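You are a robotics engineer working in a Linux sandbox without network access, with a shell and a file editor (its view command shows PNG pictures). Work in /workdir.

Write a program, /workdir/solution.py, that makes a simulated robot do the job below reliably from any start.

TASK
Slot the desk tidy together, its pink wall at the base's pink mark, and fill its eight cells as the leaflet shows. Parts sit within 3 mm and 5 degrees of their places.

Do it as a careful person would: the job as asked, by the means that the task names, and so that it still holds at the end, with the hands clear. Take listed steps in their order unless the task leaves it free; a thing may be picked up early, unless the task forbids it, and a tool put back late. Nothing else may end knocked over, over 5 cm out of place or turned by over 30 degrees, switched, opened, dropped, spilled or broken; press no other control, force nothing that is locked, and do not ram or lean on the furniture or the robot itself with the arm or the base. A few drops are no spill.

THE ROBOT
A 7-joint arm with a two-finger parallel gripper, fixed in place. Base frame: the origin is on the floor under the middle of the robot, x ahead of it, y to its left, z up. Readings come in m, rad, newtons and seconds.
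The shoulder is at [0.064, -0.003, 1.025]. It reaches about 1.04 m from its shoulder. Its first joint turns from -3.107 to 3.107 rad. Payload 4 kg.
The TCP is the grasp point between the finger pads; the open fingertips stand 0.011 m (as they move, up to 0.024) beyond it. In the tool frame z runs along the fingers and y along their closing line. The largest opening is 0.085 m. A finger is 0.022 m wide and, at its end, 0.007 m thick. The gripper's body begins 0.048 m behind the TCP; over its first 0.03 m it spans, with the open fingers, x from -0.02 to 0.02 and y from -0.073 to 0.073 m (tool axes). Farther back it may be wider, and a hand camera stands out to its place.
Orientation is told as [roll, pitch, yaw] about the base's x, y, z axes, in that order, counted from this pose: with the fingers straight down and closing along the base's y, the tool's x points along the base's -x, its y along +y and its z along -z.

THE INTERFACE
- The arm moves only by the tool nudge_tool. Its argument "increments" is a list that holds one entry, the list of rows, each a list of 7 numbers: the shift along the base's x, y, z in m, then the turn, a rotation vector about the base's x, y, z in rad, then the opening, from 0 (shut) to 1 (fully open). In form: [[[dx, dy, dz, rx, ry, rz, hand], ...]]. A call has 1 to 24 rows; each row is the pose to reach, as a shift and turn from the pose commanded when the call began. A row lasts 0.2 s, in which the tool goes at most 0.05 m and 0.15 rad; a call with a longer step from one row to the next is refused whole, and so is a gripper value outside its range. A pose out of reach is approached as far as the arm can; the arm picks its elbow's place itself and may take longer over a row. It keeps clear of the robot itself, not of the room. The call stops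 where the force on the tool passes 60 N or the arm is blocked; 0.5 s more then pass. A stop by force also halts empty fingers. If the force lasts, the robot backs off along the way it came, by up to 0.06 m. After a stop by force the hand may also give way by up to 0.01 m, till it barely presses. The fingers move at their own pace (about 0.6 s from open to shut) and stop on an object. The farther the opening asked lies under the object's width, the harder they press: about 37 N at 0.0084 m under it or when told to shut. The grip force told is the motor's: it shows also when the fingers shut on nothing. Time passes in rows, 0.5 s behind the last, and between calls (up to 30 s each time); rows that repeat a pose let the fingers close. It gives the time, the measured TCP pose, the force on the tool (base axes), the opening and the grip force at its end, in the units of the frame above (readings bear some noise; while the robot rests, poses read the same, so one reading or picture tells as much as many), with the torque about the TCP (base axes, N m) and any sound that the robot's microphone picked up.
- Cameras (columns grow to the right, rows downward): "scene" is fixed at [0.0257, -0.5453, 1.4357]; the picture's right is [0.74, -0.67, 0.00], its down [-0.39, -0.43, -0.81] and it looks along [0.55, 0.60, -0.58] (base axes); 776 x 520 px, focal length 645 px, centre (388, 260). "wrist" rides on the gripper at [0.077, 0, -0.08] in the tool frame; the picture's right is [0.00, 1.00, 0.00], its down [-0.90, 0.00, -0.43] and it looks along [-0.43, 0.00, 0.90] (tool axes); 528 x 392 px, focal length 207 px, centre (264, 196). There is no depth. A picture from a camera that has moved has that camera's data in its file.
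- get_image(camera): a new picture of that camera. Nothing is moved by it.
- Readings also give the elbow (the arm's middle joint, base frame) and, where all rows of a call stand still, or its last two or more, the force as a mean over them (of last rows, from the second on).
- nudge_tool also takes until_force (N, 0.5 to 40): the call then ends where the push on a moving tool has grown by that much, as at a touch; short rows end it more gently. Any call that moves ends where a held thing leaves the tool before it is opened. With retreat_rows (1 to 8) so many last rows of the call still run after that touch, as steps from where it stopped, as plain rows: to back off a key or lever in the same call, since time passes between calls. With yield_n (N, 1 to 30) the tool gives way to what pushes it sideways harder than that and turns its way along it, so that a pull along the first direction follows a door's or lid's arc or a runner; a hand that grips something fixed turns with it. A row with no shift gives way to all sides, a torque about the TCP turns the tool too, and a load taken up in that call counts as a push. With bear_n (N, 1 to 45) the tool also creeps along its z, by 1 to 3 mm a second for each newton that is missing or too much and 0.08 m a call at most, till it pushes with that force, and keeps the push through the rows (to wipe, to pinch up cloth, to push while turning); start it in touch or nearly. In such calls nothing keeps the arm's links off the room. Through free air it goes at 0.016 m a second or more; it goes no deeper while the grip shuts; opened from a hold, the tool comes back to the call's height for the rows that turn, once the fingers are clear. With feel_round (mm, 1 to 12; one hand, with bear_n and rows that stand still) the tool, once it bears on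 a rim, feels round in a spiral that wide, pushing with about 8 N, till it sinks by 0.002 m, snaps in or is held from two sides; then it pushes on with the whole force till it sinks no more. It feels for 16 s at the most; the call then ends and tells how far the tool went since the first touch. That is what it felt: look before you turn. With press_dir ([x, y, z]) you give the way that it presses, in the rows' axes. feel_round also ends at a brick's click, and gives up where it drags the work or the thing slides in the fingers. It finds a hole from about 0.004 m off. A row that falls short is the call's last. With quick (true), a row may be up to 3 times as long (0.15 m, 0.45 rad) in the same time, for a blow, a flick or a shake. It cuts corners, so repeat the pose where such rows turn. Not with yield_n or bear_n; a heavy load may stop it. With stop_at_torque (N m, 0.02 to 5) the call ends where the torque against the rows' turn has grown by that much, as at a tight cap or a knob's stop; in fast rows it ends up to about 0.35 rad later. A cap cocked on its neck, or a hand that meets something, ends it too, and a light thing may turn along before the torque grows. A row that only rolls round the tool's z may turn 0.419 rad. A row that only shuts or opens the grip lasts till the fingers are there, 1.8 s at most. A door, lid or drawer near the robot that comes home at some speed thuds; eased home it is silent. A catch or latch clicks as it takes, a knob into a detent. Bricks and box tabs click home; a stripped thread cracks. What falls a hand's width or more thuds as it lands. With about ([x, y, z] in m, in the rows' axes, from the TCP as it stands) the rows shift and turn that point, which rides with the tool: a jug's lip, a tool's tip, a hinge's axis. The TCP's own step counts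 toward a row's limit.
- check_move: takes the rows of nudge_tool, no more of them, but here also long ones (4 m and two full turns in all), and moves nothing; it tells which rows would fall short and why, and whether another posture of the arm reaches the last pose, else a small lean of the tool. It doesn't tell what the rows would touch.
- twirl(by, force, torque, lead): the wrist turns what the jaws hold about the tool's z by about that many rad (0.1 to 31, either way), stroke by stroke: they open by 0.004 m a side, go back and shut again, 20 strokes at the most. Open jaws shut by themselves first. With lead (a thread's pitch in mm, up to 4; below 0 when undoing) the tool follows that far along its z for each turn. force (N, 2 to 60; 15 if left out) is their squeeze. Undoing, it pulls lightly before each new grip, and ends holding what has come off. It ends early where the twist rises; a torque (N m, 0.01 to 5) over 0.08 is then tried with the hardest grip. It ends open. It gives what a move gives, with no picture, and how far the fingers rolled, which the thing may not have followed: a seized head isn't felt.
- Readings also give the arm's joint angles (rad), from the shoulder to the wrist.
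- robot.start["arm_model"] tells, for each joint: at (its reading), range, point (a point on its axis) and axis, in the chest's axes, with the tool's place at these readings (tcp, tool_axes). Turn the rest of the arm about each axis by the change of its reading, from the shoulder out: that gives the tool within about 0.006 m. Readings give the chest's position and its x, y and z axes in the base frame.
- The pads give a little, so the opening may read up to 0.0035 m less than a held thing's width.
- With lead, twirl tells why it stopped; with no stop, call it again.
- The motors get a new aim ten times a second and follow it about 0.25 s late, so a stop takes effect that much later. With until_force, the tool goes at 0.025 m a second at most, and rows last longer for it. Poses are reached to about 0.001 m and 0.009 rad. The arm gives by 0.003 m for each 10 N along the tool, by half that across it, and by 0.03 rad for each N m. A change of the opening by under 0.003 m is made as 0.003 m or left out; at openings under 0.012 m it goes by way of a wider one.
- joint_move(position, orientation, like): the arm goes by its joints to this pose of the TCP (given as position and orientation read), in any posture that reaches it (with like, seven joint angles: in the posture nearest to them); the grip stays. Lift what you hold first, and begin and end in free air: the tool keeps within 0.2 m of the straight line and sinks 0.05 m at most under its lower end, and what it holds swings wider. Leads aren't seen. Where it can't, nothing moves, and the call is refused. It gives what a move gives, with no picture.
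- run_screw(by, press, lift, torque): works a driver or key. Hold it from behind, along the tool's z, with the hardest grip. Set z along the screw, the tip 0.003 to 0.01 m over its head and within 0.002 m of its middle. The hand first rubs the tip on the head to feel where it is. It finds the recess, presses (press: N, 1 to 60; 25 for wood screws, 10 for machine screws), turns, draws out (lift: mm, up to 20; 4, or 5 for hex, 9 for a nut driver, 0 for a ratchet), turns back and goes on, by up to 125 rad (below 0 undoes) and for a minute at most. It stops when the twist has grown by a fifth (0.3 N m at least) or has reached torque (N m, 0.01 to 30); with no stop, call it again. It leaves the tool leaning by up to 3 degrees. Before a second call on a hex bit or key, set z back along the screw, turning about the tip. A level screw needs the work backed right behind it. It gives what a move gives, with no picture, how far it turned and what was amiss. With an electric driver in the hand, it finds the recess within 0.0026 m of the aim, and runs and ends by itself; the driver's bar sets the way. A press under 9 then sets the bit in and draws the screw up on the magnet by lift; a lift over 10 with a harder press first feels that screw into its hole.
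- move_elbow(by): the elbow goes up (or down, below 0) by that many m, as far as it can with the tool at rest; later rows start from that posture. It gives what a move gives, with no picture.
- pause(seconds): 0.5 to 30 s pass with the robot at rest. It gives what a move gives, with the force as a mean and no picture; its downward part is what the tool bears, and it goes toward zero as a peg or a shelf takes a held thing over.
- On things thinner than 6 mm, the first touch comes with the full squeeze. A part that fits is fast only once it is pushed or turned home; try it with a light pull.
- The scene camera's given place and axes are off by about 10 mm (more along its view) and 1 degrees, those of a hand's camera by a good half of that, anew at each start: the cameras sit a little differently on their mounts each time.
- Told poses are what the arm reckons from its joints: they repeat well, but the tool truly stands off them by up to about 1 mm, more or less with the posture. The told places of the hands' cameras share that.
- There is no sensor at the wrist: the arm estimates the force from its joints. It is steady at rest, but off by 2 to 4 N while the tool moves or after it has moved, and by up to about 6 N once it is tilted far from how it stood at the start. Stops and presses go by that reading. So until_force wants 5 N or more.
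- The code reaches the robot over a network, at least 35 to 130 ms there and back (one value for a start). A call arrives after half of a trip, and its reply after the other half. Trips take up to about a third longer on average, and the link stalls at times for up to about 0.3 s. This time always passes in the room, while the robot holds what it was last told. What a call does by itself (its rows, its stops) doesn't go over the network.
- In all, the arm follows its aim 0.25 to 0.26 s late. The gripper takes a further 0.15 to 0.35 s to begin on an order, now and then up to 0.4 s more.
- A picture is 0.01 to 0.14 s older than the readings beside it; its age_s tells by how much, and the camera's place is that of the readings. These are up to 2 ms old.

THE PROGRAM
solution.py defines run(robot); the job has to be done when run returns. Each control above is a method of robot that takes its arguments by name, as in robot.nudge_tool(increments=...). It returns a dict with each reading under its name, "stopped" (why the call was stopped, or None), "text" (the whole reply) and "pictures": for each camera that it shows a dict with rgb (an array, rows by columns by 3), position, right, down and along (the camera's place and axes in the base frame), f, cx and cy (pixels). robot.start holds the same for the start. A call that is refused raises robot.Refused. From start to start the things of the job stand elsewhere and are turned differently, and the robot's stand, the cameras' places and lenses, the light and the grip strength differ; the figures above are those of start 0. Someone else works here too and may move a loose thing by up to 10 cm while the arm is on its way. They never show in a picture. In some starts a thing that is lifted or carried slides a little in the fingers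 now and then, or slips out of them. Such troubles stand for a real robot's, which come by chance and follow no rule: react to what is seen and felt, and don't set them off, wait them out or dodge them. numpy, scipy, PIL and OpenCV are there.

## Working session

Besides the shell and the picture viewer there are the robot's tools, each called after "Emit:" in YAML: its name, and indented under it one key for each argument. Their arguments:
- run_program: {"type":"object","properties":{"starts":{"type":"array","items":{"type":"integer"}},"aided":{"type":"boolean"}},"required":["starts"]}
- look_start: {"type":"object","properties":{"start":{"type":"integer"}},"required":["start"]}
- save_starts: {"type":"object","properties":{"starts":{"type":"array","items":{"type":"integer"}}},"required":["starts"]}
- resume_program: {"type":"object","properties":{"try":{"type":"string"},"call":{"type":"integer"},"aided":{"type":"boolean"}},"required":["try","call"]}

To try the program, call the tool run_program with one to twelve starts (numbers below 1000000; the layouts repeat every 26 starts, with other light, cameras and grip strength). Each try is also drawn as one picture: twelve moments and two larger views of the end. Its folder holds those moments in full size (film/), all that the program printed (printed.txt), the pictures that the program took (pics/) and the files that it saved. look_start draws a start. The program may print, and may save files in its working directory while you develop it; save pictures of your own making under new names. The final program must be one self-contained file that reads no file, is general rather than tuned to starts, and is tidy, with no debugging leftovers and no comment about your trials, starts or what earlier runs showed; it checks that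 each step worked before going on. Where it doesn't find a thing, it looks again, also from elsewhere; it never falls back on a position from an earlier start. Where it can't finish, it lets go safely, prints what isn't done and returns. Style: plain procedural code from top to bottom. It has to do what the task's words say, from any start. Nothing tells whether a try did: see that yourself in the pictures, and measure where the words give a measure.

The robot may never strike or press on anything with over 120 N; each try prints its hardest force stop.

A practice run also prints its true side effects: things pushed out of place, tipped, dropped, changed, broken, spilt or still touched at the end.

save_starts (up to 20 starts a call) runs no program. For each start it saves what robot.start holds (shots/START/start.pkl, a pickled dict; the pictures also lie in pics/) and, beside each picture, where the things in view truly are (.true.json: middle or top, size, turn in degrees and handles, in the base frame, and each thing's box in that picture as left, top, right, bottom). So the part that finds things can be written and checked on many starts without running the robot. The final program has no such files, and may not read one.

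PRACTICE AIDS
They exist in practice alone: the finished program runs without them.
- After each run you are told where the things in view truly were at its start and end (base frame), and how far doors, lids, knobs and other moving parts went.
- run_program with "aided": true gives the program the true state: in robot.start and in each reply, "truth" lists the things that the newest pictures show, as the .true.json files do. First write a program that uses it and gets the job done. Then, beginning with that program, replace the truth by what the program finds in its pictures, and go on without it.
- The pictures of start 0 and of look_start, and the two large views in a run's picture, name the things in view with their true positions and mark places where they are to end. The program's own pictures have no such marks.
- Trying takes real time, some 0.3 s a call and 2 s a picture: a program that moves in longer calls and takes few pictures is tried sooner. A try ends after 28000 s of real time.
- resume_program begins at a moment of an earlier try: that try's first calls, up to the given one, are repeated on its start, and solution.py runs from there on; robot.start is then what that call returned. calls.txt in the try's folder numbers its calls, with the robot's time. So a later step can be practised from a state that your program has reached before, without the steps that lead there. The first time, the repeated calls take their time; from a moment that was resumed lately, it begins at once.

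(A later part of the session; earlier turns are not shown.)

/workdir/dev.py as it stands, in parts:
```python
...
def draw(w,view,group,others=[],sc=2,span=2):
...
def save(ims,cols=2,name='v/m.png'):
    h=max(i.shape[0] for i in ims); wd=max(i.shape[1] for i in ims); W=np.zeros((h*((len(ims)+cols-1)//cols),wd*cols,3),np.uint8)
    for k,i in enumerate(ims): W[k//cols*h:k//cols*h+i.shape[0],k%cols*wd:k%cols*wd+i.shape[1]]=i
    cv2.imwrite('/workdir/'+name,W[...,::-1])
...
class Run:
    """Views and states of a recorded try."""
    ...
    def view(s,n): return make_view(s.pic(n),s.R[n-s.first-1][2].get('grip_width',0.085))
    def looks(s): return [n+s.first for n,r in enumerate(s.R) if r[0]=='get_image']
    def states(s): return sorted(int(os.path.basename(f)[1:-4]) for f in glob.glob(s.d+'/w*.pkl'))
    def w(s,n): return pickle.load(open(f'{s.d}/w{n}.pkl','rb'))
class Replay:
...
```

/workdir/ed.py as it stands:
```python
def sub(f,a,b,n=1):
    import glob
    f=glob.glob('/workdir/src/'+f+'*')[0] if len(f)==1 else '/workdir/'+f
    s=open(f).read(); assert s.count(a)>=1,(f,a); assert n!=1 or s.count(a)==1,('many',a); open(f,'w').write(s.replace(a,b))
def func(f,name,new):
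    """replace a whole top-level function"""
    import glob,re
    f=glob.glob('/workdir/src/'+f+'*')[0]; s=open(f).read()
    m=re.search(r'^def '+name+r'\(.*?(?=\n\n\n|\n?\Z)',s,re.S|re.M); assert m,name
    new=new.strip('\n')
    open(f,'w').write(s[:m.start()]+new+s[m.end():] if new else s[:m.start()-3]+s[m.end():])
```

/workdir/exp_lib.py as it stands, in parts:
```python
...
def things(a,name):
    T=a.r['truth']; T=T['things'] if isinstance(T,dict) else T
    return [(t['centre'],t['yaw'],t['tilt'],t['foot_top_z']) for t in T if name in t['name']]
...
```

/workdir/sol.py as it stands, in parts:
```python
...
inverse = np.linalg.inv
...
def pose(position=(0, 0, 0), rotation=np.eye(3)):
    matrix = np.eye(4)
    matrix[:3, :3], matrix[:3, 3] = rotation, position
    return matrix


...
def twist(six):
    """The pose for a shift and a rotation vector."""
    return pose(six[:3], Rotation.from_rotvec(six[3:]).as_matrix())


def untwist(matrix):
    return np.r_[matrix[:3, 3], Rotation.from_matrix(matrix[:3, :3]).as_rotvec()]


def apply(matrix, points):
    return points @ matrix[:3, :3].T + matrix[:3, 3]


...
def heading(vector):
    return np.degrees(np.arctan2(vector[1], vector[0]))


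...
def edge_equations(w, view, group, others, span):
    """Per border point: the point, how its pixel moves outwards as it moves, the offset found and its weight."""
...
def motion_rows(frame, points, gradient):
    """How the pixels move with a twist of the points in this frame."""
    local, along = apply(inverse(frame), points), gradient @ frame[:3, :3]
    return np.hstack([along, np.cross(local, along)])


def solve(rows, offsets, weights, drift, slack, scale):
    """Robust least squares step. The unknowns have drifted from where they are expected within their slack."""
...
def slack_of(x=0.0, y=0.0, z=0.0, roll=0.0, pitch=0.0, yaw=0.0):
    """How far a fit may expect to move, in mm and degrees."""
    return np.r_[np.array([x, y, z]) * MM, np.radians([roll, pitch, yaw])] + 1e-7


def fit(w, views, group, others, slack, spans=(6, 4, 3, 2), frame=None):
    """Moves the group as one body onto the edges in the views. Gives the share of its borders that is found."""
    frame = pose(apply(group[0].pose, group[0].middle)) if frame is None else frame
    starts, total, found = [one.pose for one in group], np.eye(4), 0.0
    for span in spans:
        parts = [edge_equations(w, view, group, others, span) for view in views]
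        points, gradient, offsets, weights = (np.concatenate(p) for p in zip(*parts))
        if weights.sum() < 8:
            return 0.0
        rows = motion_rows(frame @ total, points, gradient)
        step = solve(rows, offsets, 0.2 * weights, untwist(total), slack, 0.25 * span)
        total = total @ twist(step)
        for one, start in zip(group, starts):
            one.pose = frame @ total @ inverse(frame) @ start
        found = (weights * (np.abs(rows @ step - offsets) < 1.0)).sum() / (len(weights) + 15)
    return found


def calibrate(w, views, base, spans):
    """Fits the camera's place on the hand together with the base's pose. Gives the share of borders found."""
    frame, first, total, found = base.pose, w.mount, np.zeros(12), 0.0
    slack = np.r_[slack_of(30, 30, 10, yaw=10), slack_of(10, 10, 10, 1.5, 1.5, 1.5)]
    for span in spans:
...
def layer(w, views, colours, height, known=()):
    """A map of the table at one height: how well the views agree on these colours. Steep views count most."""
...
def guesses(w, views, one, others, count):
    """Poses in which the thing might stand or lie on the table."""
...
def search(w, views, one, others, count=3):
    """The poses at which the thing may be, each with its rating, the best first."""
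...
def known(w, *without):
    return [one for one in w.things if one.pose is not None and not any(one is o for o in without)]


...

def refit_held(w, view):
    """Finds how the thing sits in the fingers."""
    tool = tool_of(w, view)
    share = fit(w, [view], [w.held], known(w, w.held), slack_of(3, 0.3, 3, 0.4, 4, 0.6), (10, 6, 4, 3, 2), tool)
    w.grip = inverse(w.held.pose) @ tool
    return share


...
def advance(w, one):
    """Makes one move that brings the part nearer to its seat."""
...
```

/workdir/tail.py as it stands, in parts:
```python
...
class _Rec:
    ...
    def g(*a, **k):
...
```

Emit:
run_program:
  starts: [3,2,11,20]
  aided: true

```text
start 3: the program ran to its end; ended at 470 s after 289 calls; force stops 0; side effects: none; picture: runs/016_start3/film.png
truly, at the start (base frame, m): long pink wall middle [0.56, 0.495, 0.77], turned -90.0 degrees; long yellow wall middle [0.61, 0.495, 0.776], turned -90.0 degrees; long teal wall middle [0.66, 0.495, 0.782], turned -90.0 degrees; white cross wall middle [0.61, 0.025, 0.779], turned -90.0 degrees; white cross wall middle [0.61, -0.025, 0.779], turned -90.0 degrees; white cross wall middle [0.61, -0.075, 0.779], turned -90.0 degrees; white cross wall middle [0.61, -0.125, 0.779], turned -90.0 degrees; white cross wall middle [0.61, -0.175, 0.779], turned -90.0 degrees; green glue bottle middle [0.391, 0.104, 0.803], turned -89.0 degrees; orange crayon box middle [0.411, 0.404, 0.796], turned 171.0 degrees; purple glitter tube middle [0.408, 0.507, 0.796], turned 29.0 degrees; blue chalk box middle [0.587, -0.268, 0.787], turned -148.0 degrees; red poster paint pot middle [0.503, -0.036, 0.782], turned -38.0 degrees; black clip box middle [0.376, -0.018, 0.782], turned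 -22.0 degrees; yellow poster paint pot middle [0.511, 0.5, 0.782], turned -47.0 degrees; teal glue stick middle [0.502, 0.425, 0.787], turned 172.0 degrees
truly, at the end (base frame, m): long pink wall middle [0.485, 0.21, 0.776], turned -89.0 degrees; long yellow wall middle [0.533, 0.21, 0.782], turned -89.0 degrees; long teal wall middle [0.581, 0.211, 0.788], turned -89.0 degrees; white cross wall middle [0.533, 0.21, 0.794], turned -89.0 degrees; white cross wall middle [0.532, 0.306, 0.794], turned -89.0 degrees; white cross wall middle [0.534, 0.114, 0.794], turned -89.0 degrees; white cross wall middle [0.533, 0.258, 0.794], turned -89.0 degrees; white cross wall middle [0.534, 0.162, 0.794], turned -89.0 degrees; green glue bottle middle [0.555, 0.282, 0.818], turned -97.0 degrees; orange crayon box middle [0.559, 0.233, 0.811], turned -179.0 degrees; purple glitter tube middle [0.557, 0.186, 0.811], turned 31.0 degrees; blue chalk box middle [0.558, 0.138, 0.808], turned 1.0 degrees; red poster paint pot middle [0.509, 0.283, 0.797], turned -31.0 degrees; black clip box middle [0.508, 0.234, 0.797], turned 1.0 degrees; yellow poster paint pot middle [0.51, 0.187, 0.797], turned -42.0 degrees; teal glue stick middle [0.51, 0.138, 0.802], turned 161.0 degrees

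start 2: the program ran to its end; ended at 789 s after 484 calls; force stops 0; side effects: none; picture: runs/016_start2/film.png
truly, at the start (base frame, m): long pink wall middle [0.61, 0.395, 0.77], turned -90.0 degrees; long yellow wall middle [0.66, 0.395, 0.776], turned -90.0 degrees; long teal wall middle [0.71, 0.395, 0.782], turned -90.0 degrees; white cross wall middle [0.66, -0.075, 0.779], turned -90.0 degrees; white cross wall middle [0.66, -0.125, 0.779], turned -90.0 degrees; white cross wall middle [0.66, -0.175, 0.779], turned -90.0 degrees; white cross wall middle [0.66, -0.225, 0.779], turned -90.0 degrees; white cross wall middle [0.66, -0.275, 0.779], turned -90.0 degrees; green glue bottle middle [0.428, -0.165, 0.803], turned -175.0 degrees; orange crayon box middle [0.527, 0.353, 0.796], turned 46.0 degrees; purple glitter tube middle [0.507, 0.459, 0.796], turned -159.0 degrees; blue chalk box middle [0.484, -0.28, 0.793], turned -112.0 degrees; red poster paint pot middle [0.402, -0.023, 0.776], turned 19.0 degrees; black clip box middle [0.561, -0.095, 0.782], turned 12.0 degrees; yellow poster paint pot middle [0.569, 0.45, 0.782], turned 146.0 degrees; teal glue stick middle [0.475, 0.258, 0.787], turned -38.0 degrees
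truly, at the end (base frame, m): long pink wall middle [0.533, 0.046, 0.781], turned -91.0 degrees; long yellow wall middle [0.582, 0.109, 0.783], turned -90.0 degrees; long teal wall middle [0.631, 0.108, 0.789], turned -90.0 degrees; white cross wall middle [0.586, 0.109, 0.818], turned -90.0 degrees; white cross wall middle [0.584, 0.205, 0.796], turned -90.0 degrees; white cross wall middle [0.584, 0.013, 0.812], turned -90.0 degrees; white cross wall middle [0.583, 0.157, 0.796], turned -91.0 degrees; white cross wall middle [0.585, 0.06, 0.815], turned -90.0 degrees; green glue bottle middle [0.606, 0.181, 0.818], turned 107.0 degrees; orange crayon box middle [0.608, 0.133, 0.811], turned 90.0 degrees; purple glitter tube middle [0.608, 0.084, 0.811], turned -122.0 degrees; blue chalk box middle [0.607, 0.037, 0.808], turned 0.0 degrees; red poster paint pot middle [0.561, 0.182, 0.797], turned 32.0 degrees; black clip box middle [0.513, -0.101, 0.782], turned 0.0 degrees; yellow poster paint pot middle [0.5, 0.458, 0.782], turned -124.0 degrees; teal glue stick middle [0.482, 0.334, 0.787], turned -96.0 degrees
the green bottle slipped out of the fingers

start 11: the program ran to its end; ended at 520 s after 310 calls; force stops 0; side effects: none; picture: runs/016_start11/film.png
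truly, at the start (base frame, m): long pink wall middle [0.56, 0.395, 0.77], turned -90.0 degrees; long yellow wall middle [0.61, 0.395, 0.776], turned -90.0 degrees; long teal wall middle [0.66, 0.395, 0.782], turned -90.0 degrees; white cross wall middle [0.61, -0.075, 0.779], turned -90.0 degrees; white cross wall middle [0.61, -0.125, 0.779], turned -90.0 degrees; white cross wall middle [0.61, -0.175, 0.779], turned -90.0 degrees; white cross wall middle [0.61, -0.225, 0.779], turned -90.0 degrees; white cross wall middle [0.61, -0.275, 0.779], turned -90.0 degrees; green glue bottle middle [0.498, -0.081, 0.803], turned -31.0 degrees; orange crayon box middle [0.445, 0.407, 0.796], turned -74.0 degrees; purple glitter tube middle [0.343, 0.388, 0.79], turned 180.0 degrees; blue chalk box middle [0.549, -0.375, 0.787], turned -22.0 degrees; red poster paint pot middle [0.381, -0.188, 0.782], turned 131.0 degrees; black clip box middle [0.399, -0.087, 0.782], turned 75.0 degrees; yellow poster paint pot middle [0.464, 0.274, 0.782], turned -115.0 degrees; teal glue stick middle [0.351, 0.267, 0.781], turned -104.0 degrees
truly, at the end (base frame, m): long pink wall middle [0.484, 0.11, 0.776], turned -90.0 degrees; long yellow wall middle [0.532, 0.109, 0.782], turned -90.0 degrees; long teal wall middle [0.58, 0.109, 0.788], turned -90.0 degrees; white cross wall middle [0.532, 0.11, 0.795], turned -90.0 degrees; white cross wall middle [0.533, 0.206, 0.795], turned -90.0 degrees; white cross wall middle [0.532, 0.014, 0.794], turned -90.0 degrees; white cross wall middle [0.532, 0.158, 0.794], turned -90.0 degrees; white cross wall middle [0.532, 0.061, 0.794], turned -90.0 degrees; green glue bottle middle [0.555, 0.182, 0.818], turned -21.0 degrees; orange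 crayon box middle [0.557, 0.133, 0.811], turned 0.0 degrees; purple glitter tube middle [0.557, 0.085, 0.811], turned -156.0 degrees; blue chalk box middle [0.557, 0.038, 0.808], turned 90.0 degrees; red poster paint pot middle [0.509, 0.182, 0.797], turned -64.0 degrees; black clip box middle [0.509, 0.133, 0.797], turned 90.0 degrees; yellow poster paint pot middle [0.51, 0.087, 0.797], turned -132.0 degrees; teal glue stick middle [0.508, 0.037, 0.802], turned -114.0 degrees
the red pot slipped out of the fingers

start 20: the program ran to its end; ended at 477 s after 289 calls; force stops 0; side effects: none; picture: runs/016_start20/film.png
truly, at the start (base frame, m): long pink wall middle [0.56, 0.295, 0.77], turned -90.0 degrees; long yellow wall middle [0.61, 0.295, 0.776], turned -90.0 degrees; long teal wall middle [0.66, 0.295, 0.782], turned -90.0 degrees; white cross wall middle [0.61, -0.175, 0.779], turned -90.0 degrees; white cross wall middle [0.61, -0.225, 0.779], turned -90.0 degrees; white cross wall middle [0.61, -0.275, 0.779], turned -90.0 degrees; white cross wall middle [0.61, -0.325, 0.779], turned -90.0 degrees; white cross wall middle [0.61, -0.375, 0.779], turned -90.0 degrees; green glue bottle middle [0.386, -0.155, 0.803], turned 14.0 degrees; orange crayon box middle [0.523, 0.178, 0.796], turned -176.0 degrees; purple glitter tube middle [0.34, 0.223, 0.79], turned -62.0 degrees; blue chalk box middle [0.406, -0.464, 0.787], turned -167.0 degrees; red poster paint pot middle [0.341, -0.09, 0.776], turned 45.0 degrees; black clip box middle [0.421, -0.273, 0.782], turned -169.0 degrees; yellow poster paint pot middle [0.517, 0.324, 0.782], turned -159.0 degrees; teal glue stick middle [0.381, 0.359, 0.787], turned 71.0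 degrees
truly, at the end (base frame, m): long pink wall middle [0.483, 0.009, 0.776], turned -90.0 degrees; long yellow wall middle [0.531, 0.009, 0.782], turned -90.0 degrees; long teal wall middle [0.579, 0.009, 0.788], turned -90.0 degrees; white cross wall middle [0.531, 0.009, 0.794], turned -90.0 degrees; white cross wall middle [0.531, 0.105, 0.794], turned -90.0 degrees; white cross wall middle [0.531, -0.087, 0.794], turned -90.0 degrees; white cross wall middle [0.531, 0.057, 0.794], turned -90.0 degrees; white cross wall middle [0.532, -0.039, 0.794], turned -90.0 degrees; green glue bottle middle [0.553, 0.08, 0.818], turned 40.0 degrees; orange crayon box middle [0.555, 0.032, 0.811], turned -90.0 degrees; purple glitter tube middle [0.554, -0.014, 0.811], turned -154.0 degrees; blue chalk box middle [0.556, -0.064, 0.808], turned -180.0 degrees; red poster paint pot middle [0.508, 0.08, 0.797], turned -168.0 degrees; black clip box middle [0.508, 0.032, 0.797], turned -90.0 degrees; yellow poster paint pot middle [0.508, -0.015, 0.797], turned -147.0 degrees; teal glue stick middle [0.506, -0.064, 0.802], turned 60.0 degrees
```

```bash
cd /workdir; for d in runs/016*; do echo $d; grep -e STOP -e SETBACK -e TEXT -e REFUSED -e misfit -e "drive False" -e Error $d/log.txt | cut -c1-170 | sed 's/yaw.*//' | head -40; done
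```

```text
runs/016_start11
  43  misfit teal wall 1.0 0.7 err[ 0.3  0.1 -0.2] tilt 0.7/0 
  61  misfit yellow wall 0.5 0.2 err[ 0.6 -0.3  1.2] tilt 0.1/0 
  79  misfit pink wall 1.3 0.5 err[0.7 0.1 2. ] tilt 0.5/0 
  91   STOP stopped in row 11: the force on the tool changed by as much as was asked; the commanded pose now lies on the row's line, as far along as the tool got
  91  drive False touch 10 miss [ 0.4 -0.1  3.5] [ 0.1  0.  -0.2] F [ 0.1 -1.   1.7] w 0.006
  95  misfit cross wall 1 1.8 0.4 err[0.4 0.1 2.6] tilt 0.4/0 
 111  misfit cross wall 2 1.6 0.3 err[0.6 0.5 2.2] tilt 0.2/0 
 127  misfit cross wall 3 1.1 0.7 err[-0.4  0.5  1.6] tilt 0.6/0 
 143  misfit cross wall 4 1.4 0.4 err[ 0.8 -0.3  1.9] tilt 0.3/0 
 159  misfit cross wall 5 1.8 0.4 err[0.3 0.4 2.2] tilt 0.4/0 
 175  misfit green bottle 0.5 0.8 err[ 1.4 -0.6  0.8] tilt 0.8/0 
 191  misfit orange box 0.2 0.4 err[-0.1  0.1 -0.4] tilt 0.1/0 
 207  misfit purple tube 0.7 0.2 err[0.2 0.7 0. ] tilt 0.2/0 
 224  misfit blue box 1.1 0.2 err[-0.2 -0.4 -1. ] tilt 0.1/0 
 240  misfit black box 0.8 0.4 err[-0.4  0.1 -0.8] tilt 0.3/0 
 247   STOP stopped in row 7: the held thing left the tool; the commanded pose is now the measured one
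 247  drive False touch None miss [-115.3 -349.6   30.4] [ 29.9   2.5 148.8] F [-0.1 -1.6 -0.4] w 0.0 J [-0.1  0.4  0.5  1.7 -0.2  1.3  0.3]
 247  SETBACK the red pot slipped out of the fingers
 277  misfit red pot 0.9 0.3 err[ 0.1 -0.3  0.3] tilt 0.3/0 
 293  misfit yellow pot 2.5 0.7 err[ 0.3  0.  -0.2] tilt 0.7/0 
 309  misfit teal stick 0.7 0.3 err[ 0.4 -0.2 -0.9] tilt 0.3/0 
runs/016_start2
  43  misfit teal wall 0.3 0.7 err[-0.9  1.3  1.4] tilt 0.7/0 
  61  misfit yellow wall 1.1 0.7 err[-0.2  0.   2.3] tilt 0.7/0 
  79  misfit pink wall 6.5 0.4 err[-0.5 63.4  2.5] tilt 0.3/4 
  91   STOP stopped in row 5: the force on the tool changed by as much as was asked; the commanded pose now lies on the row's line, as far along as the tool got
  91  drive False touch 10 miss [ 0.9 -0.6 33.1] [ 0.4 -0.1  0.1] F [ 0.7 -0.1 -0.5] w 0.006
  95  misfit cross wall 1 31.2 0.6 err[-2.   1.   7.3] tilt 0.6/5 
 111  misfit cross wall 2 2.4 0.3 err[-0.4  0.   2.5] tilt 0.2/0 
 123   STOP stopped in row 5: the force on the tool changed by as much as was asked; the commanded pose now lies on the row's line, as far along as the tool got
 123  drive False touch 10 miss [ 4.3 -0.  31.8] [ 0.1  0.2 -0.2] F [1.1 0.5 1.1] w 0.006
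 127  misfit cross wall 3 31.2 0.2 err[ 0.3  0.2 -1.1] tilt 0.2/10 
 139   STOP stopped in row 11: the force on the tool changed by as much as was asked; the commanded pose now lies on the row's line, as far along as the tool got
 139  drive False touch 10 miss [0.3 0.3 4.3] [0.  0.1 0. ] F [-1.6  2.2  1.6] w 0.006
 143  misfit cross wall 4 2.4 0.4 err[0.  0.7 3.5] tilt 0.4/0 
 155   STOP stopped in row 8: the force on the tool changed by as much as was asked; the commanded pose now lies on the row's line, as far along as the tool got
 155  drive False touch 10 miss [ 2.5  0.8 21.7] [ 0.1  0.4 -0. ] F [ 1.5  0.7 -0.5] w 0.006
 159  misfit cross wall 5 21.0 0.6 err[-1.4  1.2  0.9] tilt 0.5/5 
 166   STOP stopped in row 5: the held thing left the tool; the commanded pose is now the measured one
 166  drive False touch None miss [-180.9 -345.    -5.3] [-0.2 -0.2 39.4] F [-0.9 -0.2 -1.2] w 0.0 J [-0.1  0.3  0.5  1.8 -0.2  1.   0.2]
 166  SETBACK the green bottle slipped out of the fingers
 202   STOP stopped in row 5: the force on the tool changed by as much as was asked; the commanded pose now lies on the row's line, as far along as the tool got
 202  drive False touch 7 miss [-0.2 -0.3  2.2] [-0.1 -0.1 -0. ] F [1.  0.2 0.8] w 0.0356
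 220  misfit green bottle 0.3 0.7 err[1.2 0.4 1.1] tilt 0.7/0 
 236  misfit orange box 1.1 0.4 err[-0.5  1.   0.1] tilt 0.3/0 
 252  misfit purple tube 1.3 0.4 err[0.3 1.5 0.7] tilt 0.4/0 
 269  misfit blue box 1.3 0.3 err[-0.5 -0.  -0.6] tilt 0.3/0 
 351  misfit red pot 1.1 0.3 err[-0.5  0.1 -0.3] tilt 0.3/0 
runs/016_start20
  43  misfit teal wall 0.6 0.2 err[ 0.  -0.1  1. ] tilt 0.2/0 
  61  misfit yellow wall 1.1 0.2 err[ 0.2 -0.5  1.6] tilt 0.2/0 
  79  misfit pink wall 1.1 0.8 err[-0.1  0.2  1.5] tilt 0.8/0 
  95  misfit cross wall 1 0.8 0.2 err[-0.5  0.4  0.9] tilt 0.2/0 
 111  misfit cross wall 2 1.2 0.4 err[-0.3 -0.5  1.3] tilt 0.4/0 
 127  misfit cross wall 3 1.0 0.4 err[-0.2 -0.4  1.1] tilt 0.3/0 
 143  misfit cross wall 4 1.3 0.4 err[-0.2 -0.5  1.4] tilt 0.4/0 
 159  misfit cross wall 5 1.4 0.4 err[-0.5  0.3  0.9] tilt 0.3/0 
 175  misfit green bottle 0.6 1.1 err[ 1.2 -0.2  0.5] tilt 1.1/0 
 191  misfit orange box 0.3 0.5 err[ 0.2  0.2 -0.4] tilt 0.4/0 
 207  misfit purple tube 0.9 0.6 err[ 0.7 -1.5  0.3] tilt 0.6/0 
 223  misfit blue box 0.6 0.5 err[-0.7  0.5 -1.1] tilt 0.4/0 
 239  misfit black box 1.8 0.3 err[-1.  -0.2 -2.3] tilt 0.3/0 
 256  misfit red pot 1.1 0.6 err[-0.5  0.3  0.2] tilt 0.6/0 
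 272  misfit yellow pot 1.4 0.6 err[-0.  -0.  -0.3] tilt 0.6/0 
 288  misfit teal stick 0.8 0.3 err[ 1.   0.4 -0.9] tilt 0.3/0 
runs/016_start3
  43  misfit teal wall 0.7 0.2 err[ 0.   0.1 -0.1] tilt 0.1/0 
  61  misfit yellow wall 0.4 0.1 err[-0.5 -0.5  0.6] tilt 0.1/0 
  79  misfit pink wall 0.4 0.2 err[-0.   0.4  0.9] tilt 0.2/0 
  95  misfit cross wall 1 0.3 0.3 err[-0.8  0.1  0.7] tilt 0.3/0 
 111  misfit cross wall 2 0.1 0.2 err[-0.8  0.4  0.5] tilt 0.0/0 
 127  misfit cross wall 3 0.5 0.1 err[-0.   0.6  0.9] tilt 0.0/0 
 143  misfit cross wall 4 0.8 0.2 err[-0.1  0.4  0.9] tilt 0.1/0 
 159  misfit cross wall 5 0.3 0.2 err[-1.   0.6  0.7] tilt 0.2/0 
 175  misfit green bottle 0.7 1.0 err[0.7 0.4 0.9] tilt 1.0/0 
 191  misfit orange box 1.4 0.7 err[-0.1 -0.5 -1.5] tilt 0.7/0 
 207  misfit purple tube 0.7 0.2 err[ 0.3  0.4 -0.5] tilt 0.2/0 
 224  misfit blue box 1.0 0.2 err[-0.4  0.3 -1.1] tilt 0.1/0 
 240  misfit black box 1.1 0.4 err[-0.4  0.4 -1. ] tilt 0.3/0 
 252   STOP stopped in row 15: the force on the tool changed by as much as was asked; the commanded pose now lies on the row's line, as far along as the tool got
 252  drive False touch 7 miss [0.4 0.2 1.5] [ 0.1 -0.2  0.1] F [-0.7  0.4  0.9] w 0.0352
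 256  misfit red pot 1.3 1.5 err[-0.6  0.2 -0.5] tilt 1.5/0 
 272  misfit yellow pot 1.7 0.1 err[ 0.1  0.4 -0.8] tilt 0.1/0 
 288  misfit teal stick 0.7 0.3 err[-0.5  0.1 -0.9] tilt 0.3/0 
```

```bash
cd /workdir; awk '$1>=61 && $1<=79' runs/016_start2/log.txt | cut -c1-160;  awk '$1>=159 && $1<=200' runs/016_start2/log.txt | grep -v -e search | cut -c1-160; awk '$1>=241 && $1<=266' runs/016_start11/log.txt | cut -c1-160
```

```text
  61  tidy 0.82 [-0.8 -0.1 -0.   0.1]
  61  misfit yellow wall 1.1 0.7 err[-0.2  0.   2.3] tilt 0.7/0 yaw 90.1/-90.0
  61 == ADVANCE pink wall t 122.9 cpu 30
  61  pick pink wall at [609.2 452.7 755.7] grip [-48.    0.   45.5] lean 0 spin 90
  63   loose pink wall 0.48 [ 1.7 -0.1  0.  -0.1  0.  -0.1] err[-0.8 59.4  1.2] tilt 0.1/0 yaw 90.1/-90.0
  65   loose pink wall 0.69 [ 2.7 -0.   0.  -0.   0.1  0. ] err[-0.7 62.2  1.2] tilt 0.2/0 yaw 90.1/-90.0
  66   drive True touch 9 miss [-0.1 -0.6 -0.1] [ 0.1 -0.1 -0. ] F [ 1.   0.6 -1.7] w 0.0256
  67   grip 0.006 44.0
  69  held 0.71 [ 1.7 -0.   0.6 -0.  -0.7 -0. ] err[ 0.1 63.3  1.6] tilt 16.0/16 yaw 90.3/-90.0
  69  tidy 0.62 [-0.4  0.1 -0.  -0.1]
  71  held 0.7 [ 0.9  0.1  0.8  0.  -0.2  0. ] err[-1.2 63.5  1.7] tilt 16.1/16 yaw 90.3/-90.0
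  71  tidy 0.48 [-0.5 -0.3 -0.   0. ]
  73  drive True touch 18 miss [3.4 0.2 3.9] [-1.1  0.2  0.8] F [ 1.7 -1.   6.6] w 0.006
  74  drive True touch 18 miss [ 1.9 -0.   5.2] [-0.5  0.4  0.5] F [-0.3 -1.6  8.4] w 0.006
  75  drive True touch 18 miss [ 1.3 -0.9  7.1] [-0.4  0.2  0.2] F [-2.6 -2.4 14.1] w 0.006
  79  tidy 0.82 [ 0.6  0.4 -0.  -0. ]
  79  misfit pink wall 6.5 0.4 err[-0.5 63.4  2.5] tilt 0.3/4 yaw 89.9/-90.0
  79 == ADVANCE cross wall 1 t 149.4 cpu 30
  79  pick cross wall 1 at [659.9 -74.  747.8] grip [21.   0.  56.2] lean 0 spin 0
 159  tidy 0.39 [-0.1  0.3 -0.  -0.7]
 159  misfit cross wall 5 21.0 0.6 err[-1.4  1.2  0.9] tilt 0.5/5 yaw -0.4/-90.0
 159 == ADVANCE green bottle t 265.7 cpu 34
 159  pick green bottle at [ 427.7 -164.3  745.1] grip [ 0.   0.  93.2] lean 0 spin -26
 161   loose green bottle 0.33 [ 0.1  0.  -0.1  0.   0.   0.1] err[-0.1  0.6 -0.5] tilt 0.1/0 yaw -25.5/-175.0
 163   loose green bottle 0.37 [-0.4  0.2  0.3  0.   0.1  0.2] err[-0.3  1.  -0.2] tilt 0.2/0 yaw -25.3/-175.0
 164   drive True touch 9 miss [-0.8 -0.6 -0.3] [-0.2 -0.1 -0.2] F [0.  0.5 1.6] w 0.056
 165   grip 0.0356 44.9
 166   STOP stopped in row 5: the held thing left the tool; the commanded pose is now the measured one
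 166  drive False touch None miss [-180.9 -345.    -5.3] [-0.2 -0.2 39.4] F [-0.9 -0.2 -1.2] w 0.0 J [-0.1  0.3  0.5  1.8 -0.2  1.   0.2]
 166  SETBACK the green bottle slipped out of the fingers
 166 == ADVANCE green bottle t 277.6 cpu 35
 179  located green bottle [ 353.4 -148.6  759. ] err[0.4 0.4 1. ] tilt 90.1/90 yaw -12.1/-103.0
 179 == ADVANCE green bottle t 296.9 cpu 36
 179  pick green bottle at [ 409.4 -161.2  759.1] grip [14.2  0.  55.3] lean 90 spin -13
 181   loose green bottle 0.59 [ 0.2 -0.5 -0.1 -0.2 -0.1  0. ] err[0.4 0.1 1.1] tilt 90.1/90 yaw -103.2/-103.0
 183   loose green bottle 0.53 [ 0.4  0.3 -0.2  0.  -0.  -0. ] err[0.6 0.3 1.6] tilt 90.1/90 yaw -103.4/-103.0
 184   drive True touch 9 miss [ 0.1  0.6 -0. ] [-0.1 -0.1  0. ] F [ 0.9  0.6 -1.5] w 0.056
 185   grip 0.0356 45.0
 188  held 0.66 [ 0.9  0.1 -0.6  0.  -0.6 -0. ] err[ 0.3 -0.   2. ] tilt 90.6/90 yaw 131.9/-150.0
 190  drive True touch 7 miss [0.3 0.  3.5] [0.  0.1 0.2] F [-4.  -1.   4.4] w 0.0356
 191 == ADVANCE green bottle t 319.7 cpu 38
 191  pick green bottle at [699.8 234.2 764.7] grip [ 8.3  0.  61.1] lean 55 spin -60
 193   loose green bottle 0.69 [-0.1 -0.3  0.9 -0.2 -0.   0. ] err[-0.6  0.7  0.6] tilt 90.0/90 yaw 115.8/-150.0
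 195   loose green bottle 0.72 [ 0.3  0.2 -0.1  0.  -0.  -0. ] err[-0.4  0.7  0.9] tilt 90.0/90 yaw 120.9/-150.0
 196   drive True touch 9 miss [ 0.4  0.  -0.3] [-0.1 -0.2  0.3] F [-1.   0.1  2.5] w 0.0564
 197   grip 0.0356 44.7
 200  held 0.54 [ 1.7  0.2  0.4  0.1 -2.6  0. ] err[ 0.3 -0.4  0.6] tilt 2.8/0 yaw -149.9/73.0
 242   loose red pot 0.34 [-0.6  0.3 -0.4  0.   0.  -0.1] err[-0.8  0.8 -2.8] tilt 0.1/0 yaw -32.1/131.0
 244   loose red pot 0.47 [-0.2 -0.1  0.6 -0.   0.   0.1] err[-1.   0.8 -2.2] tilt 0.1/0 yaw -32.0/131.0
 245   drive True touch 9 miss [-0.1 -0.5 -0.4] [ 0.1 -0.2  0.1] F [ 0.4 -0.6  1.3] w 0.0564
 246   grip 0.0357 22.0
 247   STOP stopped in row 7: the held thing left the tool; the commanded pose is now the measured one
 247  drive False touch None miss [-115.3 -349.6   30.4] [ 29.9   2.5 148.8] F [-0.1 -1.6 -0.4] w 0.0 J [-0.1  0.4  0.5  1.7 -0.2  1.3  0.3]
 247  SETBACK the red pot slipped out of the fingers
 247 == ADVANCE red pot t 415.7 cpu 43
 260   search red pot [0.31, 0.06, 0.05, 0.04, 0.03, 0.03, 0.03, 0.01]
 260  located red pot [ 382.3 -190.2  779.9] err[ 0.3 -0.2 -2.1] tilt 0.1/0 yaw -1.2/136.0
 260 == ADVANCE red pot t 435.4 cpu 44
 260  pick red pot at [ 382.2 -190.2  743.9] grip [ 3.2  0.  79.8] lean 12 spin -31
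 262   loose red pot 0.33 [-1.   0.3 -0.3  0.   0.  -0.1] err[-0.4  0.6 -2.4] tilt 0.1/0 yaw -31.2/136.0
 264   loose red pot 0.49 [-0.1 -0.1  0.3 -0.   0.   0.2] err[-0.5  0.6 -2.1] tilt 0.1/0 yaw -31.0/136.0
 265   drive True touch 9 miss [ 0.1 -0.3  0.2] [-0.1  0.  -0.2] F [-0.2 -0.3  1.3] w 0.0559
 266   grip 0.0357 21.5
```

```bash
cd /workdir; grep search runs/016_start2/log.txt | head -4; cat > q1.py <<'E'
from dev import *
r=Run('runs/016_start2'); w=r.w(25); L=r.looks()
V=[r.view(n) for n in [L[0]]+L[6:12]]
for o in w.things[3:]: o.pose=None
o=w.things[3]
G=guesses(w,V,o,known(w),4); print([(g[:2,3]*1000).round().tolist() for g in G])
print([(round(float(f),2),*(p[:2,3]*1000).round().tolist(),round(heading(p[:,0]))) for f,p in search(w,V,o,known(w),4)])
save([cv2.resize(v.rgb,None,fx=1.3,fy=1.3) for v in V[0:3]]+[np.dstack([(layer(w,V,['pink'],0.755+0.036)*255).astype(np.uint8)]*3)],2)
E
python q1.py
```

```text
  25  search teal wall [0.59, 0.51, 0.51, 0.51]
  25  search yellow wall [0.62, 0.61, 0.61, 0.59]
  25  search pink wall [0.52, 0.51, 0.51, 0.07]
  25  search cross wall 1 [0.55, 0.54, 0.53, 0.52, 0.5, 0.5, 0.5, 0.49]
[[608.0, 396.0], [604.0, 372.0], [608.0, 286.0], [608.0, 506.0]]
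[(0.52, 609.0, 453.0, 90), (0.51, 609.0, 396.0, 90), (0.51, 609.0, 396.0, 90), (0.07, 609.0, 284.0, 88)]
```

View /workdir/v/m.png

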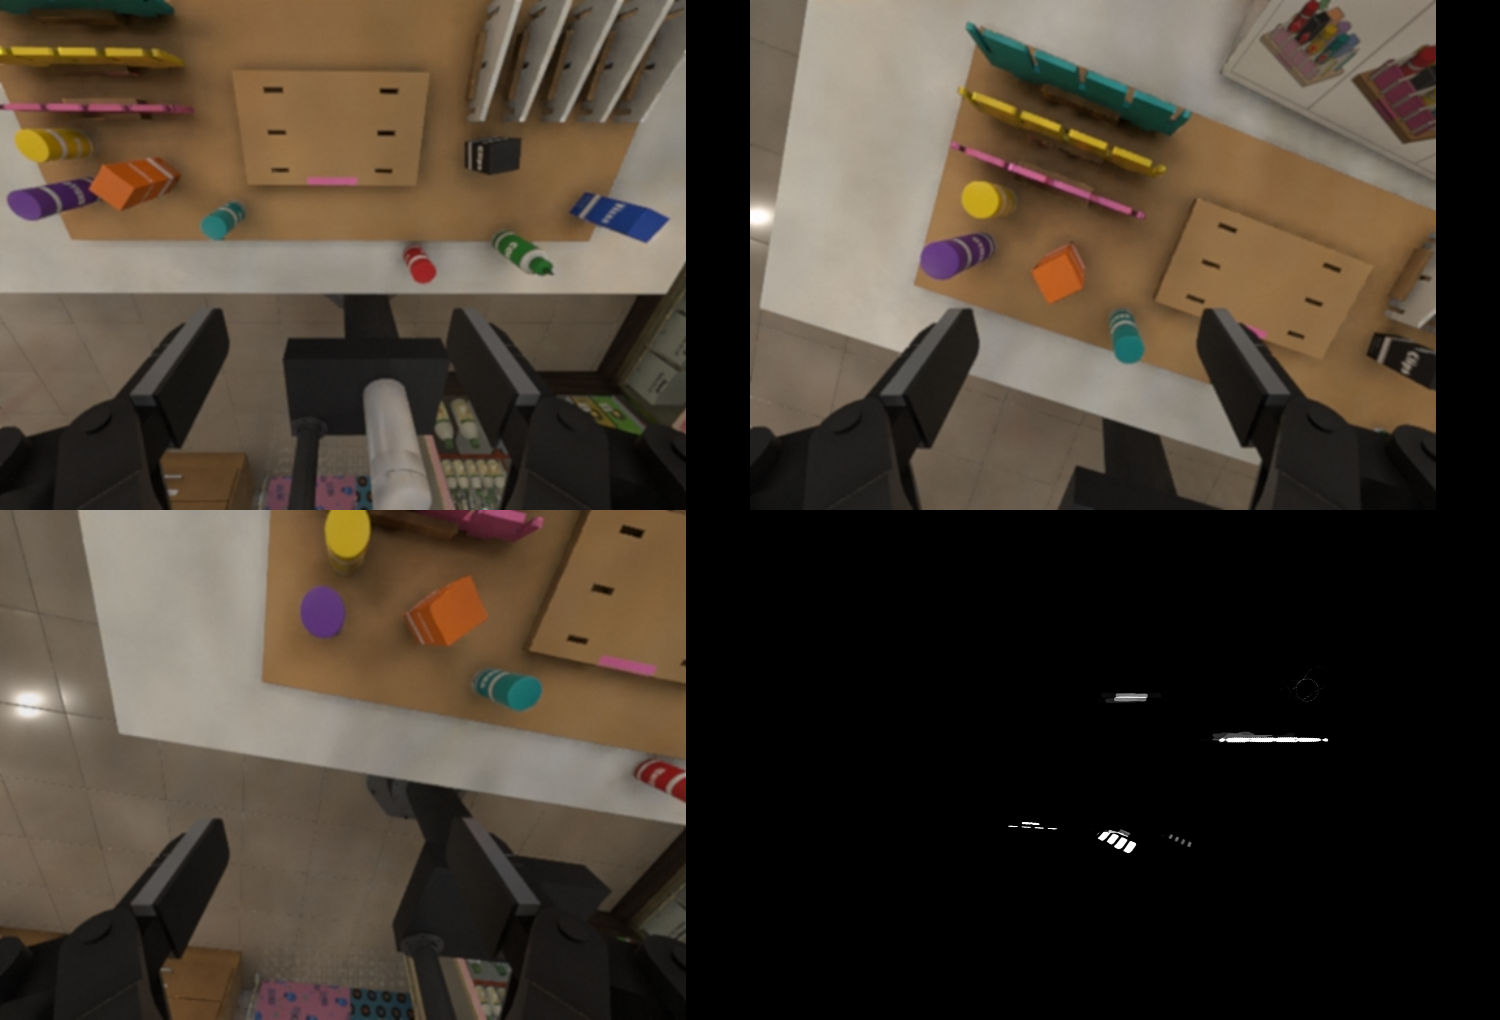

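```bash
cd /workdir; cat > stat.py <<'E'
import re,sys,glob,numpy as np
def nums(s): return np.array([float(x) for x in s.split()])
for d in sorted(sum([glob.glob(f'runs/{a}*') for a in sys.argv[1:]],[])):
    print('##',d); cur=''
    for l in open(d+'/log.txt'):
        l=l.rstrip()
        if 'ADVANCE' in l: cur=' '.join(l.split()[3:6]).replace(' t','')
        m=re.search(r'held ([\d.]+) \[(.*?)\]',l)
        if m:
            v=nums(m[2])
            if np.abs(v[:3]).max()>2.5 or np.abs(v[3:]).max()>2.5 or float(m[1])<0.45: print(cur,'|',re.sub(' +',' ',l)[:130])
        m=re.search(r'loose .*? ([\d.]+) \[(.*?)\]',l)
        if m:
            v=nums(m[2])
            if np.abs(v[:3]).max()>7 or float(m[1])<0.3: print(re.sub(' +',' ',l)[:130])
        m=re.search(r'tidy ([\d.]+) \[(.*?)\]',l)
        if m and (float(m[1])<0.35 or np.abs(nums(m[2])).max()>2.5): print(cur,'|',re.sub(' +',' ',l)[:130])
E
mv stat.py st.py; python st.py 016_start3 016_start11 016_start20; awk '$1>=283 && $1<=293' runs/016_start11/log.txt | cut -c1-160
```

```text
## runs/016_start11
purpleube |  199 held 0.68 [ 2.7 -0.6 -4.8 -0.3 -1.2 -0. ] err[-0.3 0. -0.6] tilt 1.2/2 yaw 79.6/-156.0
yellow pot |  285 held 0.33 [-1.4 0. -0.1 0. 1.4 -0. ] err[-0.6 -0.1 -1. ] tilt 1.4/1 yaw 49.9/-131.0
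yellow pot |  287 held 0.38 [-0.8 -0. 0.5 -0. 1.1 0. ] err[-1.1 -0.6 -0.3] tilt 1.1/2 yaw 49.9/-131.0
## runs/016_start20
 209 loose blue box 0.59 [-7.9 0.7 -0.4 0.8 5.4 0.6] err[-1.5 3.4 -1.4] tilt 4.5/0 yaw -77.6/-167.0
blue box |  215 held 0.83 [ 6.8 0. 0.6 0. -4.7 -0. ] err[ 0.2 0.7 -2. ] tilt 4.9/5 yaw -89.7/-180.0
yellow pot |  264 held 0.31 [-1.5 -0. -0.1 -0. 1. 0. ] err[-0.2 -0.5 -0.6] tilt 1.2/0 yaw 50.0/-147.0
yellow pot |  266 held 0.31 [-0.3 -0. 0.2 -0. 0.4 0. ] err[ 0.2 -0.3 -1.3] tilt 0.3/1 yaw 50.1/-147.0
## runs/016_start3
 283   grip 0.0357 21.8
 285  held 0.33 [-1.4  0.  -0.1  0.   1.4 -0. ] err[-0.6 -0.1 -1. ] tilt 1.4/1 yaw 49.9/-131.0
 285  tidy 0.68 [-0.5  0.3 -0.  -0.1]
 287  held 0.38 [-0.8 -0.   0.5 -0.   1.1  0. ] err[-1.1 -0.6 -0.3] tilt 1.1/2 yaw 49.9/-131.0
 287  tidy 0.65 [ 0.   0.3 -0.  -0. ]
 289  drive True touch 7 miss [0.6 0.6 1.5] [0.1 0.1 0.3] F [-1.1 -0.1  4.6] w 0.0357
 293  tidy 0.65 [ 0.3 -0.6  0.   0.1]
 293  misfit yellow pot 2.5 0.7 err[ 0.3  0.  -0.2] tilt 0.7/0 yaw 49.4/-132.0
 293 == ADVANCE teal stick t 492.0 cpu 52
 293  pick teal stick at [350.5 266.8 738.7] grip [ 0.   0.  83.5] lean 0 spin 44
```

```bash
cd /workdir; cat >> dev.py <<'E'
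import sol
def replay(r,n,hook=None,fn=None):
    """Re-runs a recorded try from a saved state; hook(name,call,w,args,result) after each refit."""
    w=r.w(n); w.robot=Replay(r,n); old={}
    def wrap(name):
        f=old[name]=getattr(sol,name)
        def g(w,*a,**k):
            res=f(w,*a,**k)
            if hook: hook(name,w.robot.n,w,a,res)
            return res
        setattr(sol,name,g)
    for name in ('refit_held','refit_tidy','refit_loose','misfit'): wrap(name)
    try: (fn or sol.work)(w)
    except StopIteration as e: pass
    finally:
        for k,f in old.items(): setattr(sol,k,f)
    return w
E
cat > q1.py <<'E'
from dev import *
r=Run('runs/016_start11'); ims=[]
def hook(name,n,w,a,res):
    if name=='refit_held' and n in(287,303): ims.append(draw(w,a[0],[w.held],known(w,w.held),sc=2)[100:,150:900])
    if name=='misfit' and n in (293,309): ims.append(draw(w,r.view(n),known(w)[:9]+[a[0]],known(w,a[0])[9:],sc=2)[100:,150:900])
replay(r,277,hook); save(ims)
E
python q1.py
```

```text
(no output)
```

View /workdir/v/m.png

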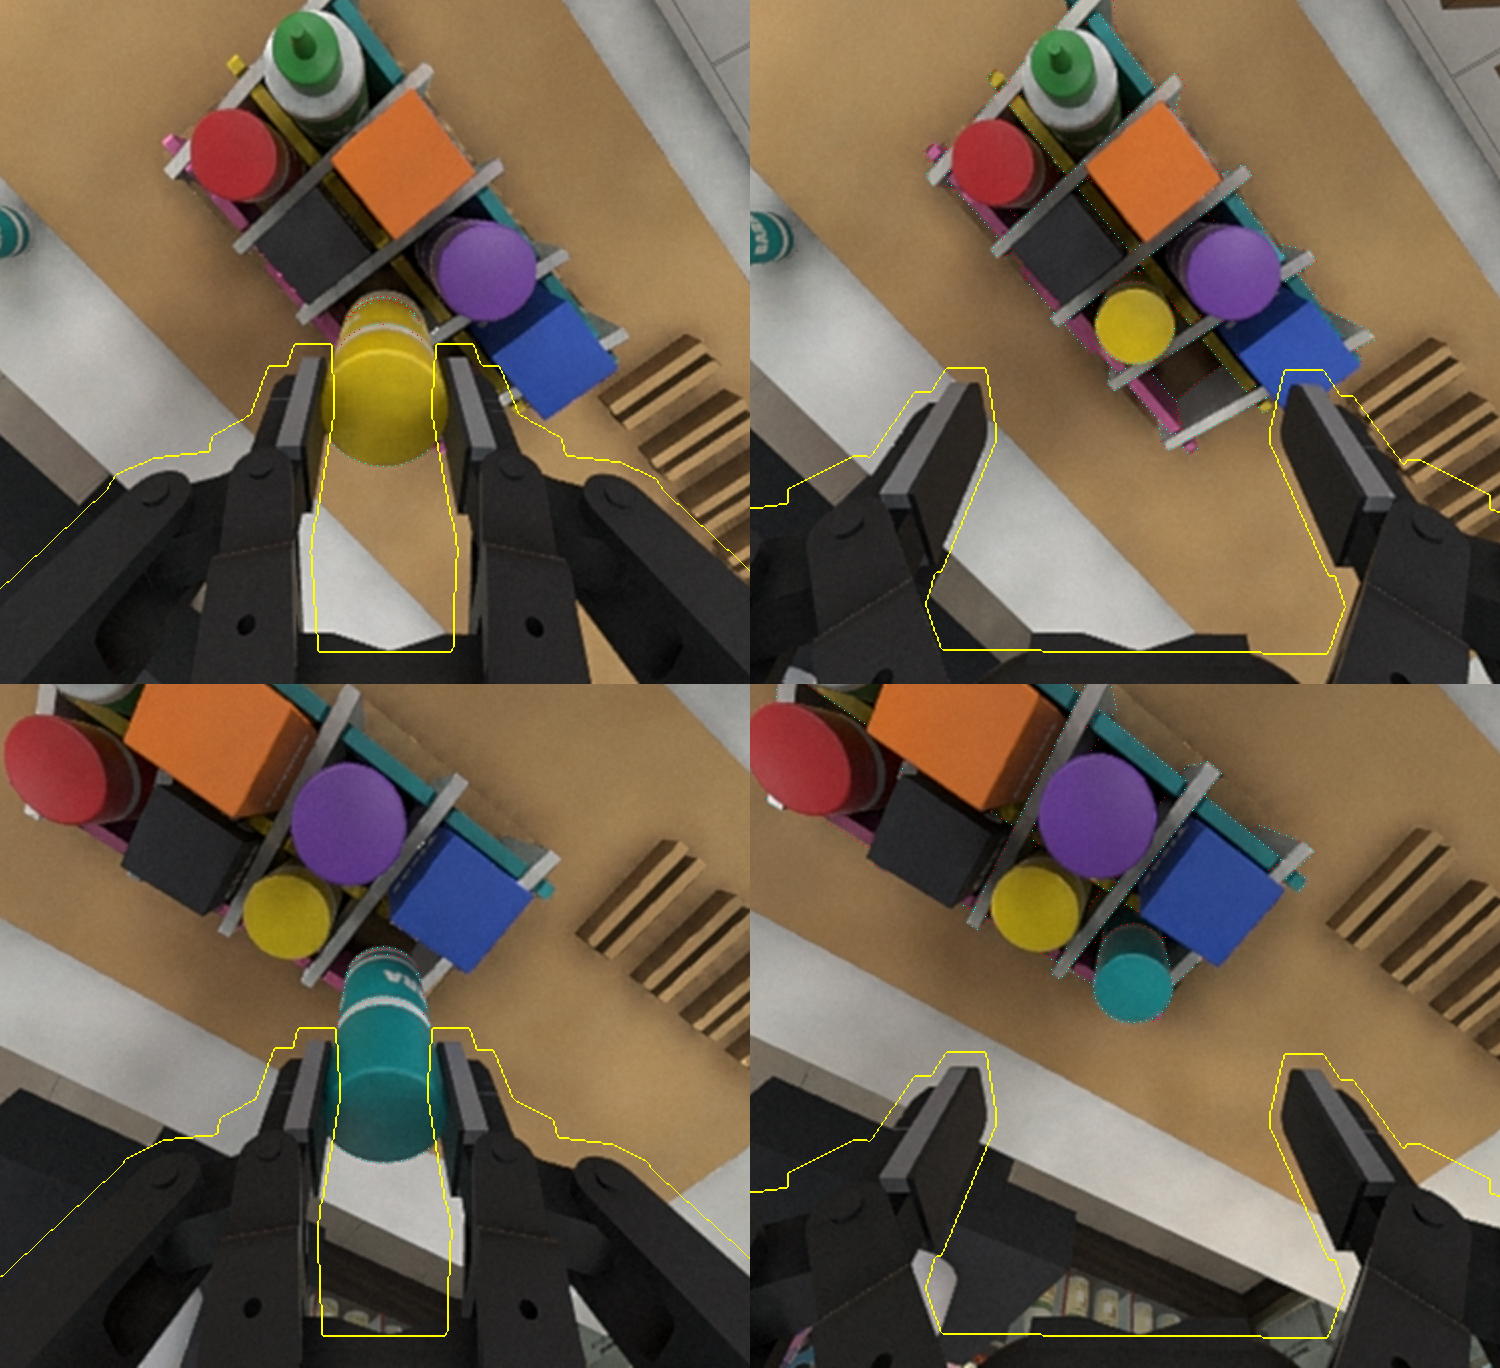

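```bash
cd /workdir; python - <<'E'
from ed import *
func('b','fit','''
def fit(w, views, group, others, slack, spans=(6, 4, 3, 2), frame=None):
    """Moves the group as one body onto the edges in the views. Gives the share of its borders that is found.

    In that share the few borders that alone tell of some way of moving count for more.
    """
    frame = pose(apply(group[0].pose, group[0].middle)) if frame is None else frame
    starts, total = [one.pose for one in group], np.eye(4)
    for span in spans:
        parts = [edge_equations(w, view, group, others, span) for view in views]
        points, gradient, offsets, weights = (np.concatenate(p) for p in zip(*parts))
        if weights.sum() < 8:
            return 0.0
        rows = motion_rows(frame @ total, points, gradient)
        step = solve(rows, offsets, 0.2 * weights, untwist(total), slack, 0.25 * span)
        total = total @ twist(step)
        for one, start in zip(group, starts):
            one.pose = frame @ total @ inverse(frame) @ start
    leverage = (rows @ inverse(rows.T @ rows + np.diag(slack_of(1, 1, 1, 1, 1, 1) ** -2)) * rows).sum(1)
    found = weights * (np.abs(rows @ step - offsets) < 1.0)
    return np.average(found, weights=leverage) * len(found) / (len(found) + 15)
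''')
E
cat > q2.py <<'E'
from dev import *
import collections,copy
# collect snapshots of every refit in the recorded tries
S=[]
for d in ('runs/016_start3','runs/016_start11','runs/016_start20','runs/016_start2'):
    r=Run(d)
    for n in r.states():
        if d.endswith('t2') and n>43 and n not in (159,179,191): continue
        def hook(name,k,w,a,res):
            rb,w.robot=w.robot,None; c=copy.deepcopy(w); w.robot=rb
            one=w.held if name=='refit_held' else a[1] if name=='refit_loose' else a[0] if name=='misfit' else w.base
            S.append((d,name,k,one.name,c,res))
        try: replay(r,n,hook,lambda w: sol.advance(w,[o for o in w.things if not o.placed][0]))
        except Setback as e: print(d,n,e)
pickle.dump(S,open('snaps.pkl','wb'))
T=collections.defaultdict(list)
for d,name,k,nm,w,res in S:
    if name!='misfit': T[name,nm if 'cross' not in nm else 'cross'].append(res)
for k in sorted(T): print(k,len(T[k]),np.round(np.percentile(T[k],[0,50,100]),2))
E
python q2.py; ls -la snaps.pkl
```

```text
runs/016_start11 240 the red pot slipped out of the fingers
runs/016_start2 159 the green bottle slipped out of the fingers
('refit_held', 'black box') 6 [0.67 0.7  0.78]
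('refit_held', 'blue box') 6 [0.78 0.82 0.87]
('refit_held', 'cross') 30 [0.54 0.6  0.75]
('refit_held', 'green bottle') 8 [0.52 0.62 0.69]
('refit_held', 'orange box') 6 [0.69 0.71 0.74]
('refit_held', 'pink wall') 6 [0.58 0.76 0.84]
('refit_held', 'purple tube') 6 [0.62 0.72 0.77]
('refit_held', 'red pot') 6 [0.56 0.59 0.63]
('refit_held', 'teal stick') 6 [0.51 0.6  0.67]
('refit_held', 'teal wall') 8 [0.72 0.79 0.88]
('refit_held', 'yellow pot') 6 [0.37 0.42 0.52]
('refit_held', 'yellow wall') 8 [0.65 0.79 0.84]
('refit_loose', 'black box') 6 [0.33 0.54 0.75]
('refit_loose', 'blue box') 6 [0.49 0.71 0.79]
('refit_loose', 'cross') 30 [0.62 0.76 0.86]
('refit_loose', 'green bottle') 12 [0.32 0.42 0.68]
('refit_loose', 'orange box') 6 [0.51 0.67 0.81]
('refit_loose', 'pink wall') 6 [0.69 0.79 0.91]
('refit_loose', 'purple tube') 6 [0.36 0.45 0.56]
('refit_loose', 'red pot') 8 [0.32 0.4  0.52]
('refit_loose', 'teal stick') 6 [0.41 0.48 0.58]
('refit_loose', 'teal wall') 8 [0.57 0.74 0.87]
('refit_loose', 'yellow pot') 6 [0.42 0.45 0.53]
('refit_loose', 'yellow wall') 8 [0.72 0.77 0.9 ]
('refit_tidy', 'base') 150 [0.45 0.72 0.91]
-rw-r--r-- 1 agent agent 110101465 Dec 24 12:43 snaps.pkl
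```

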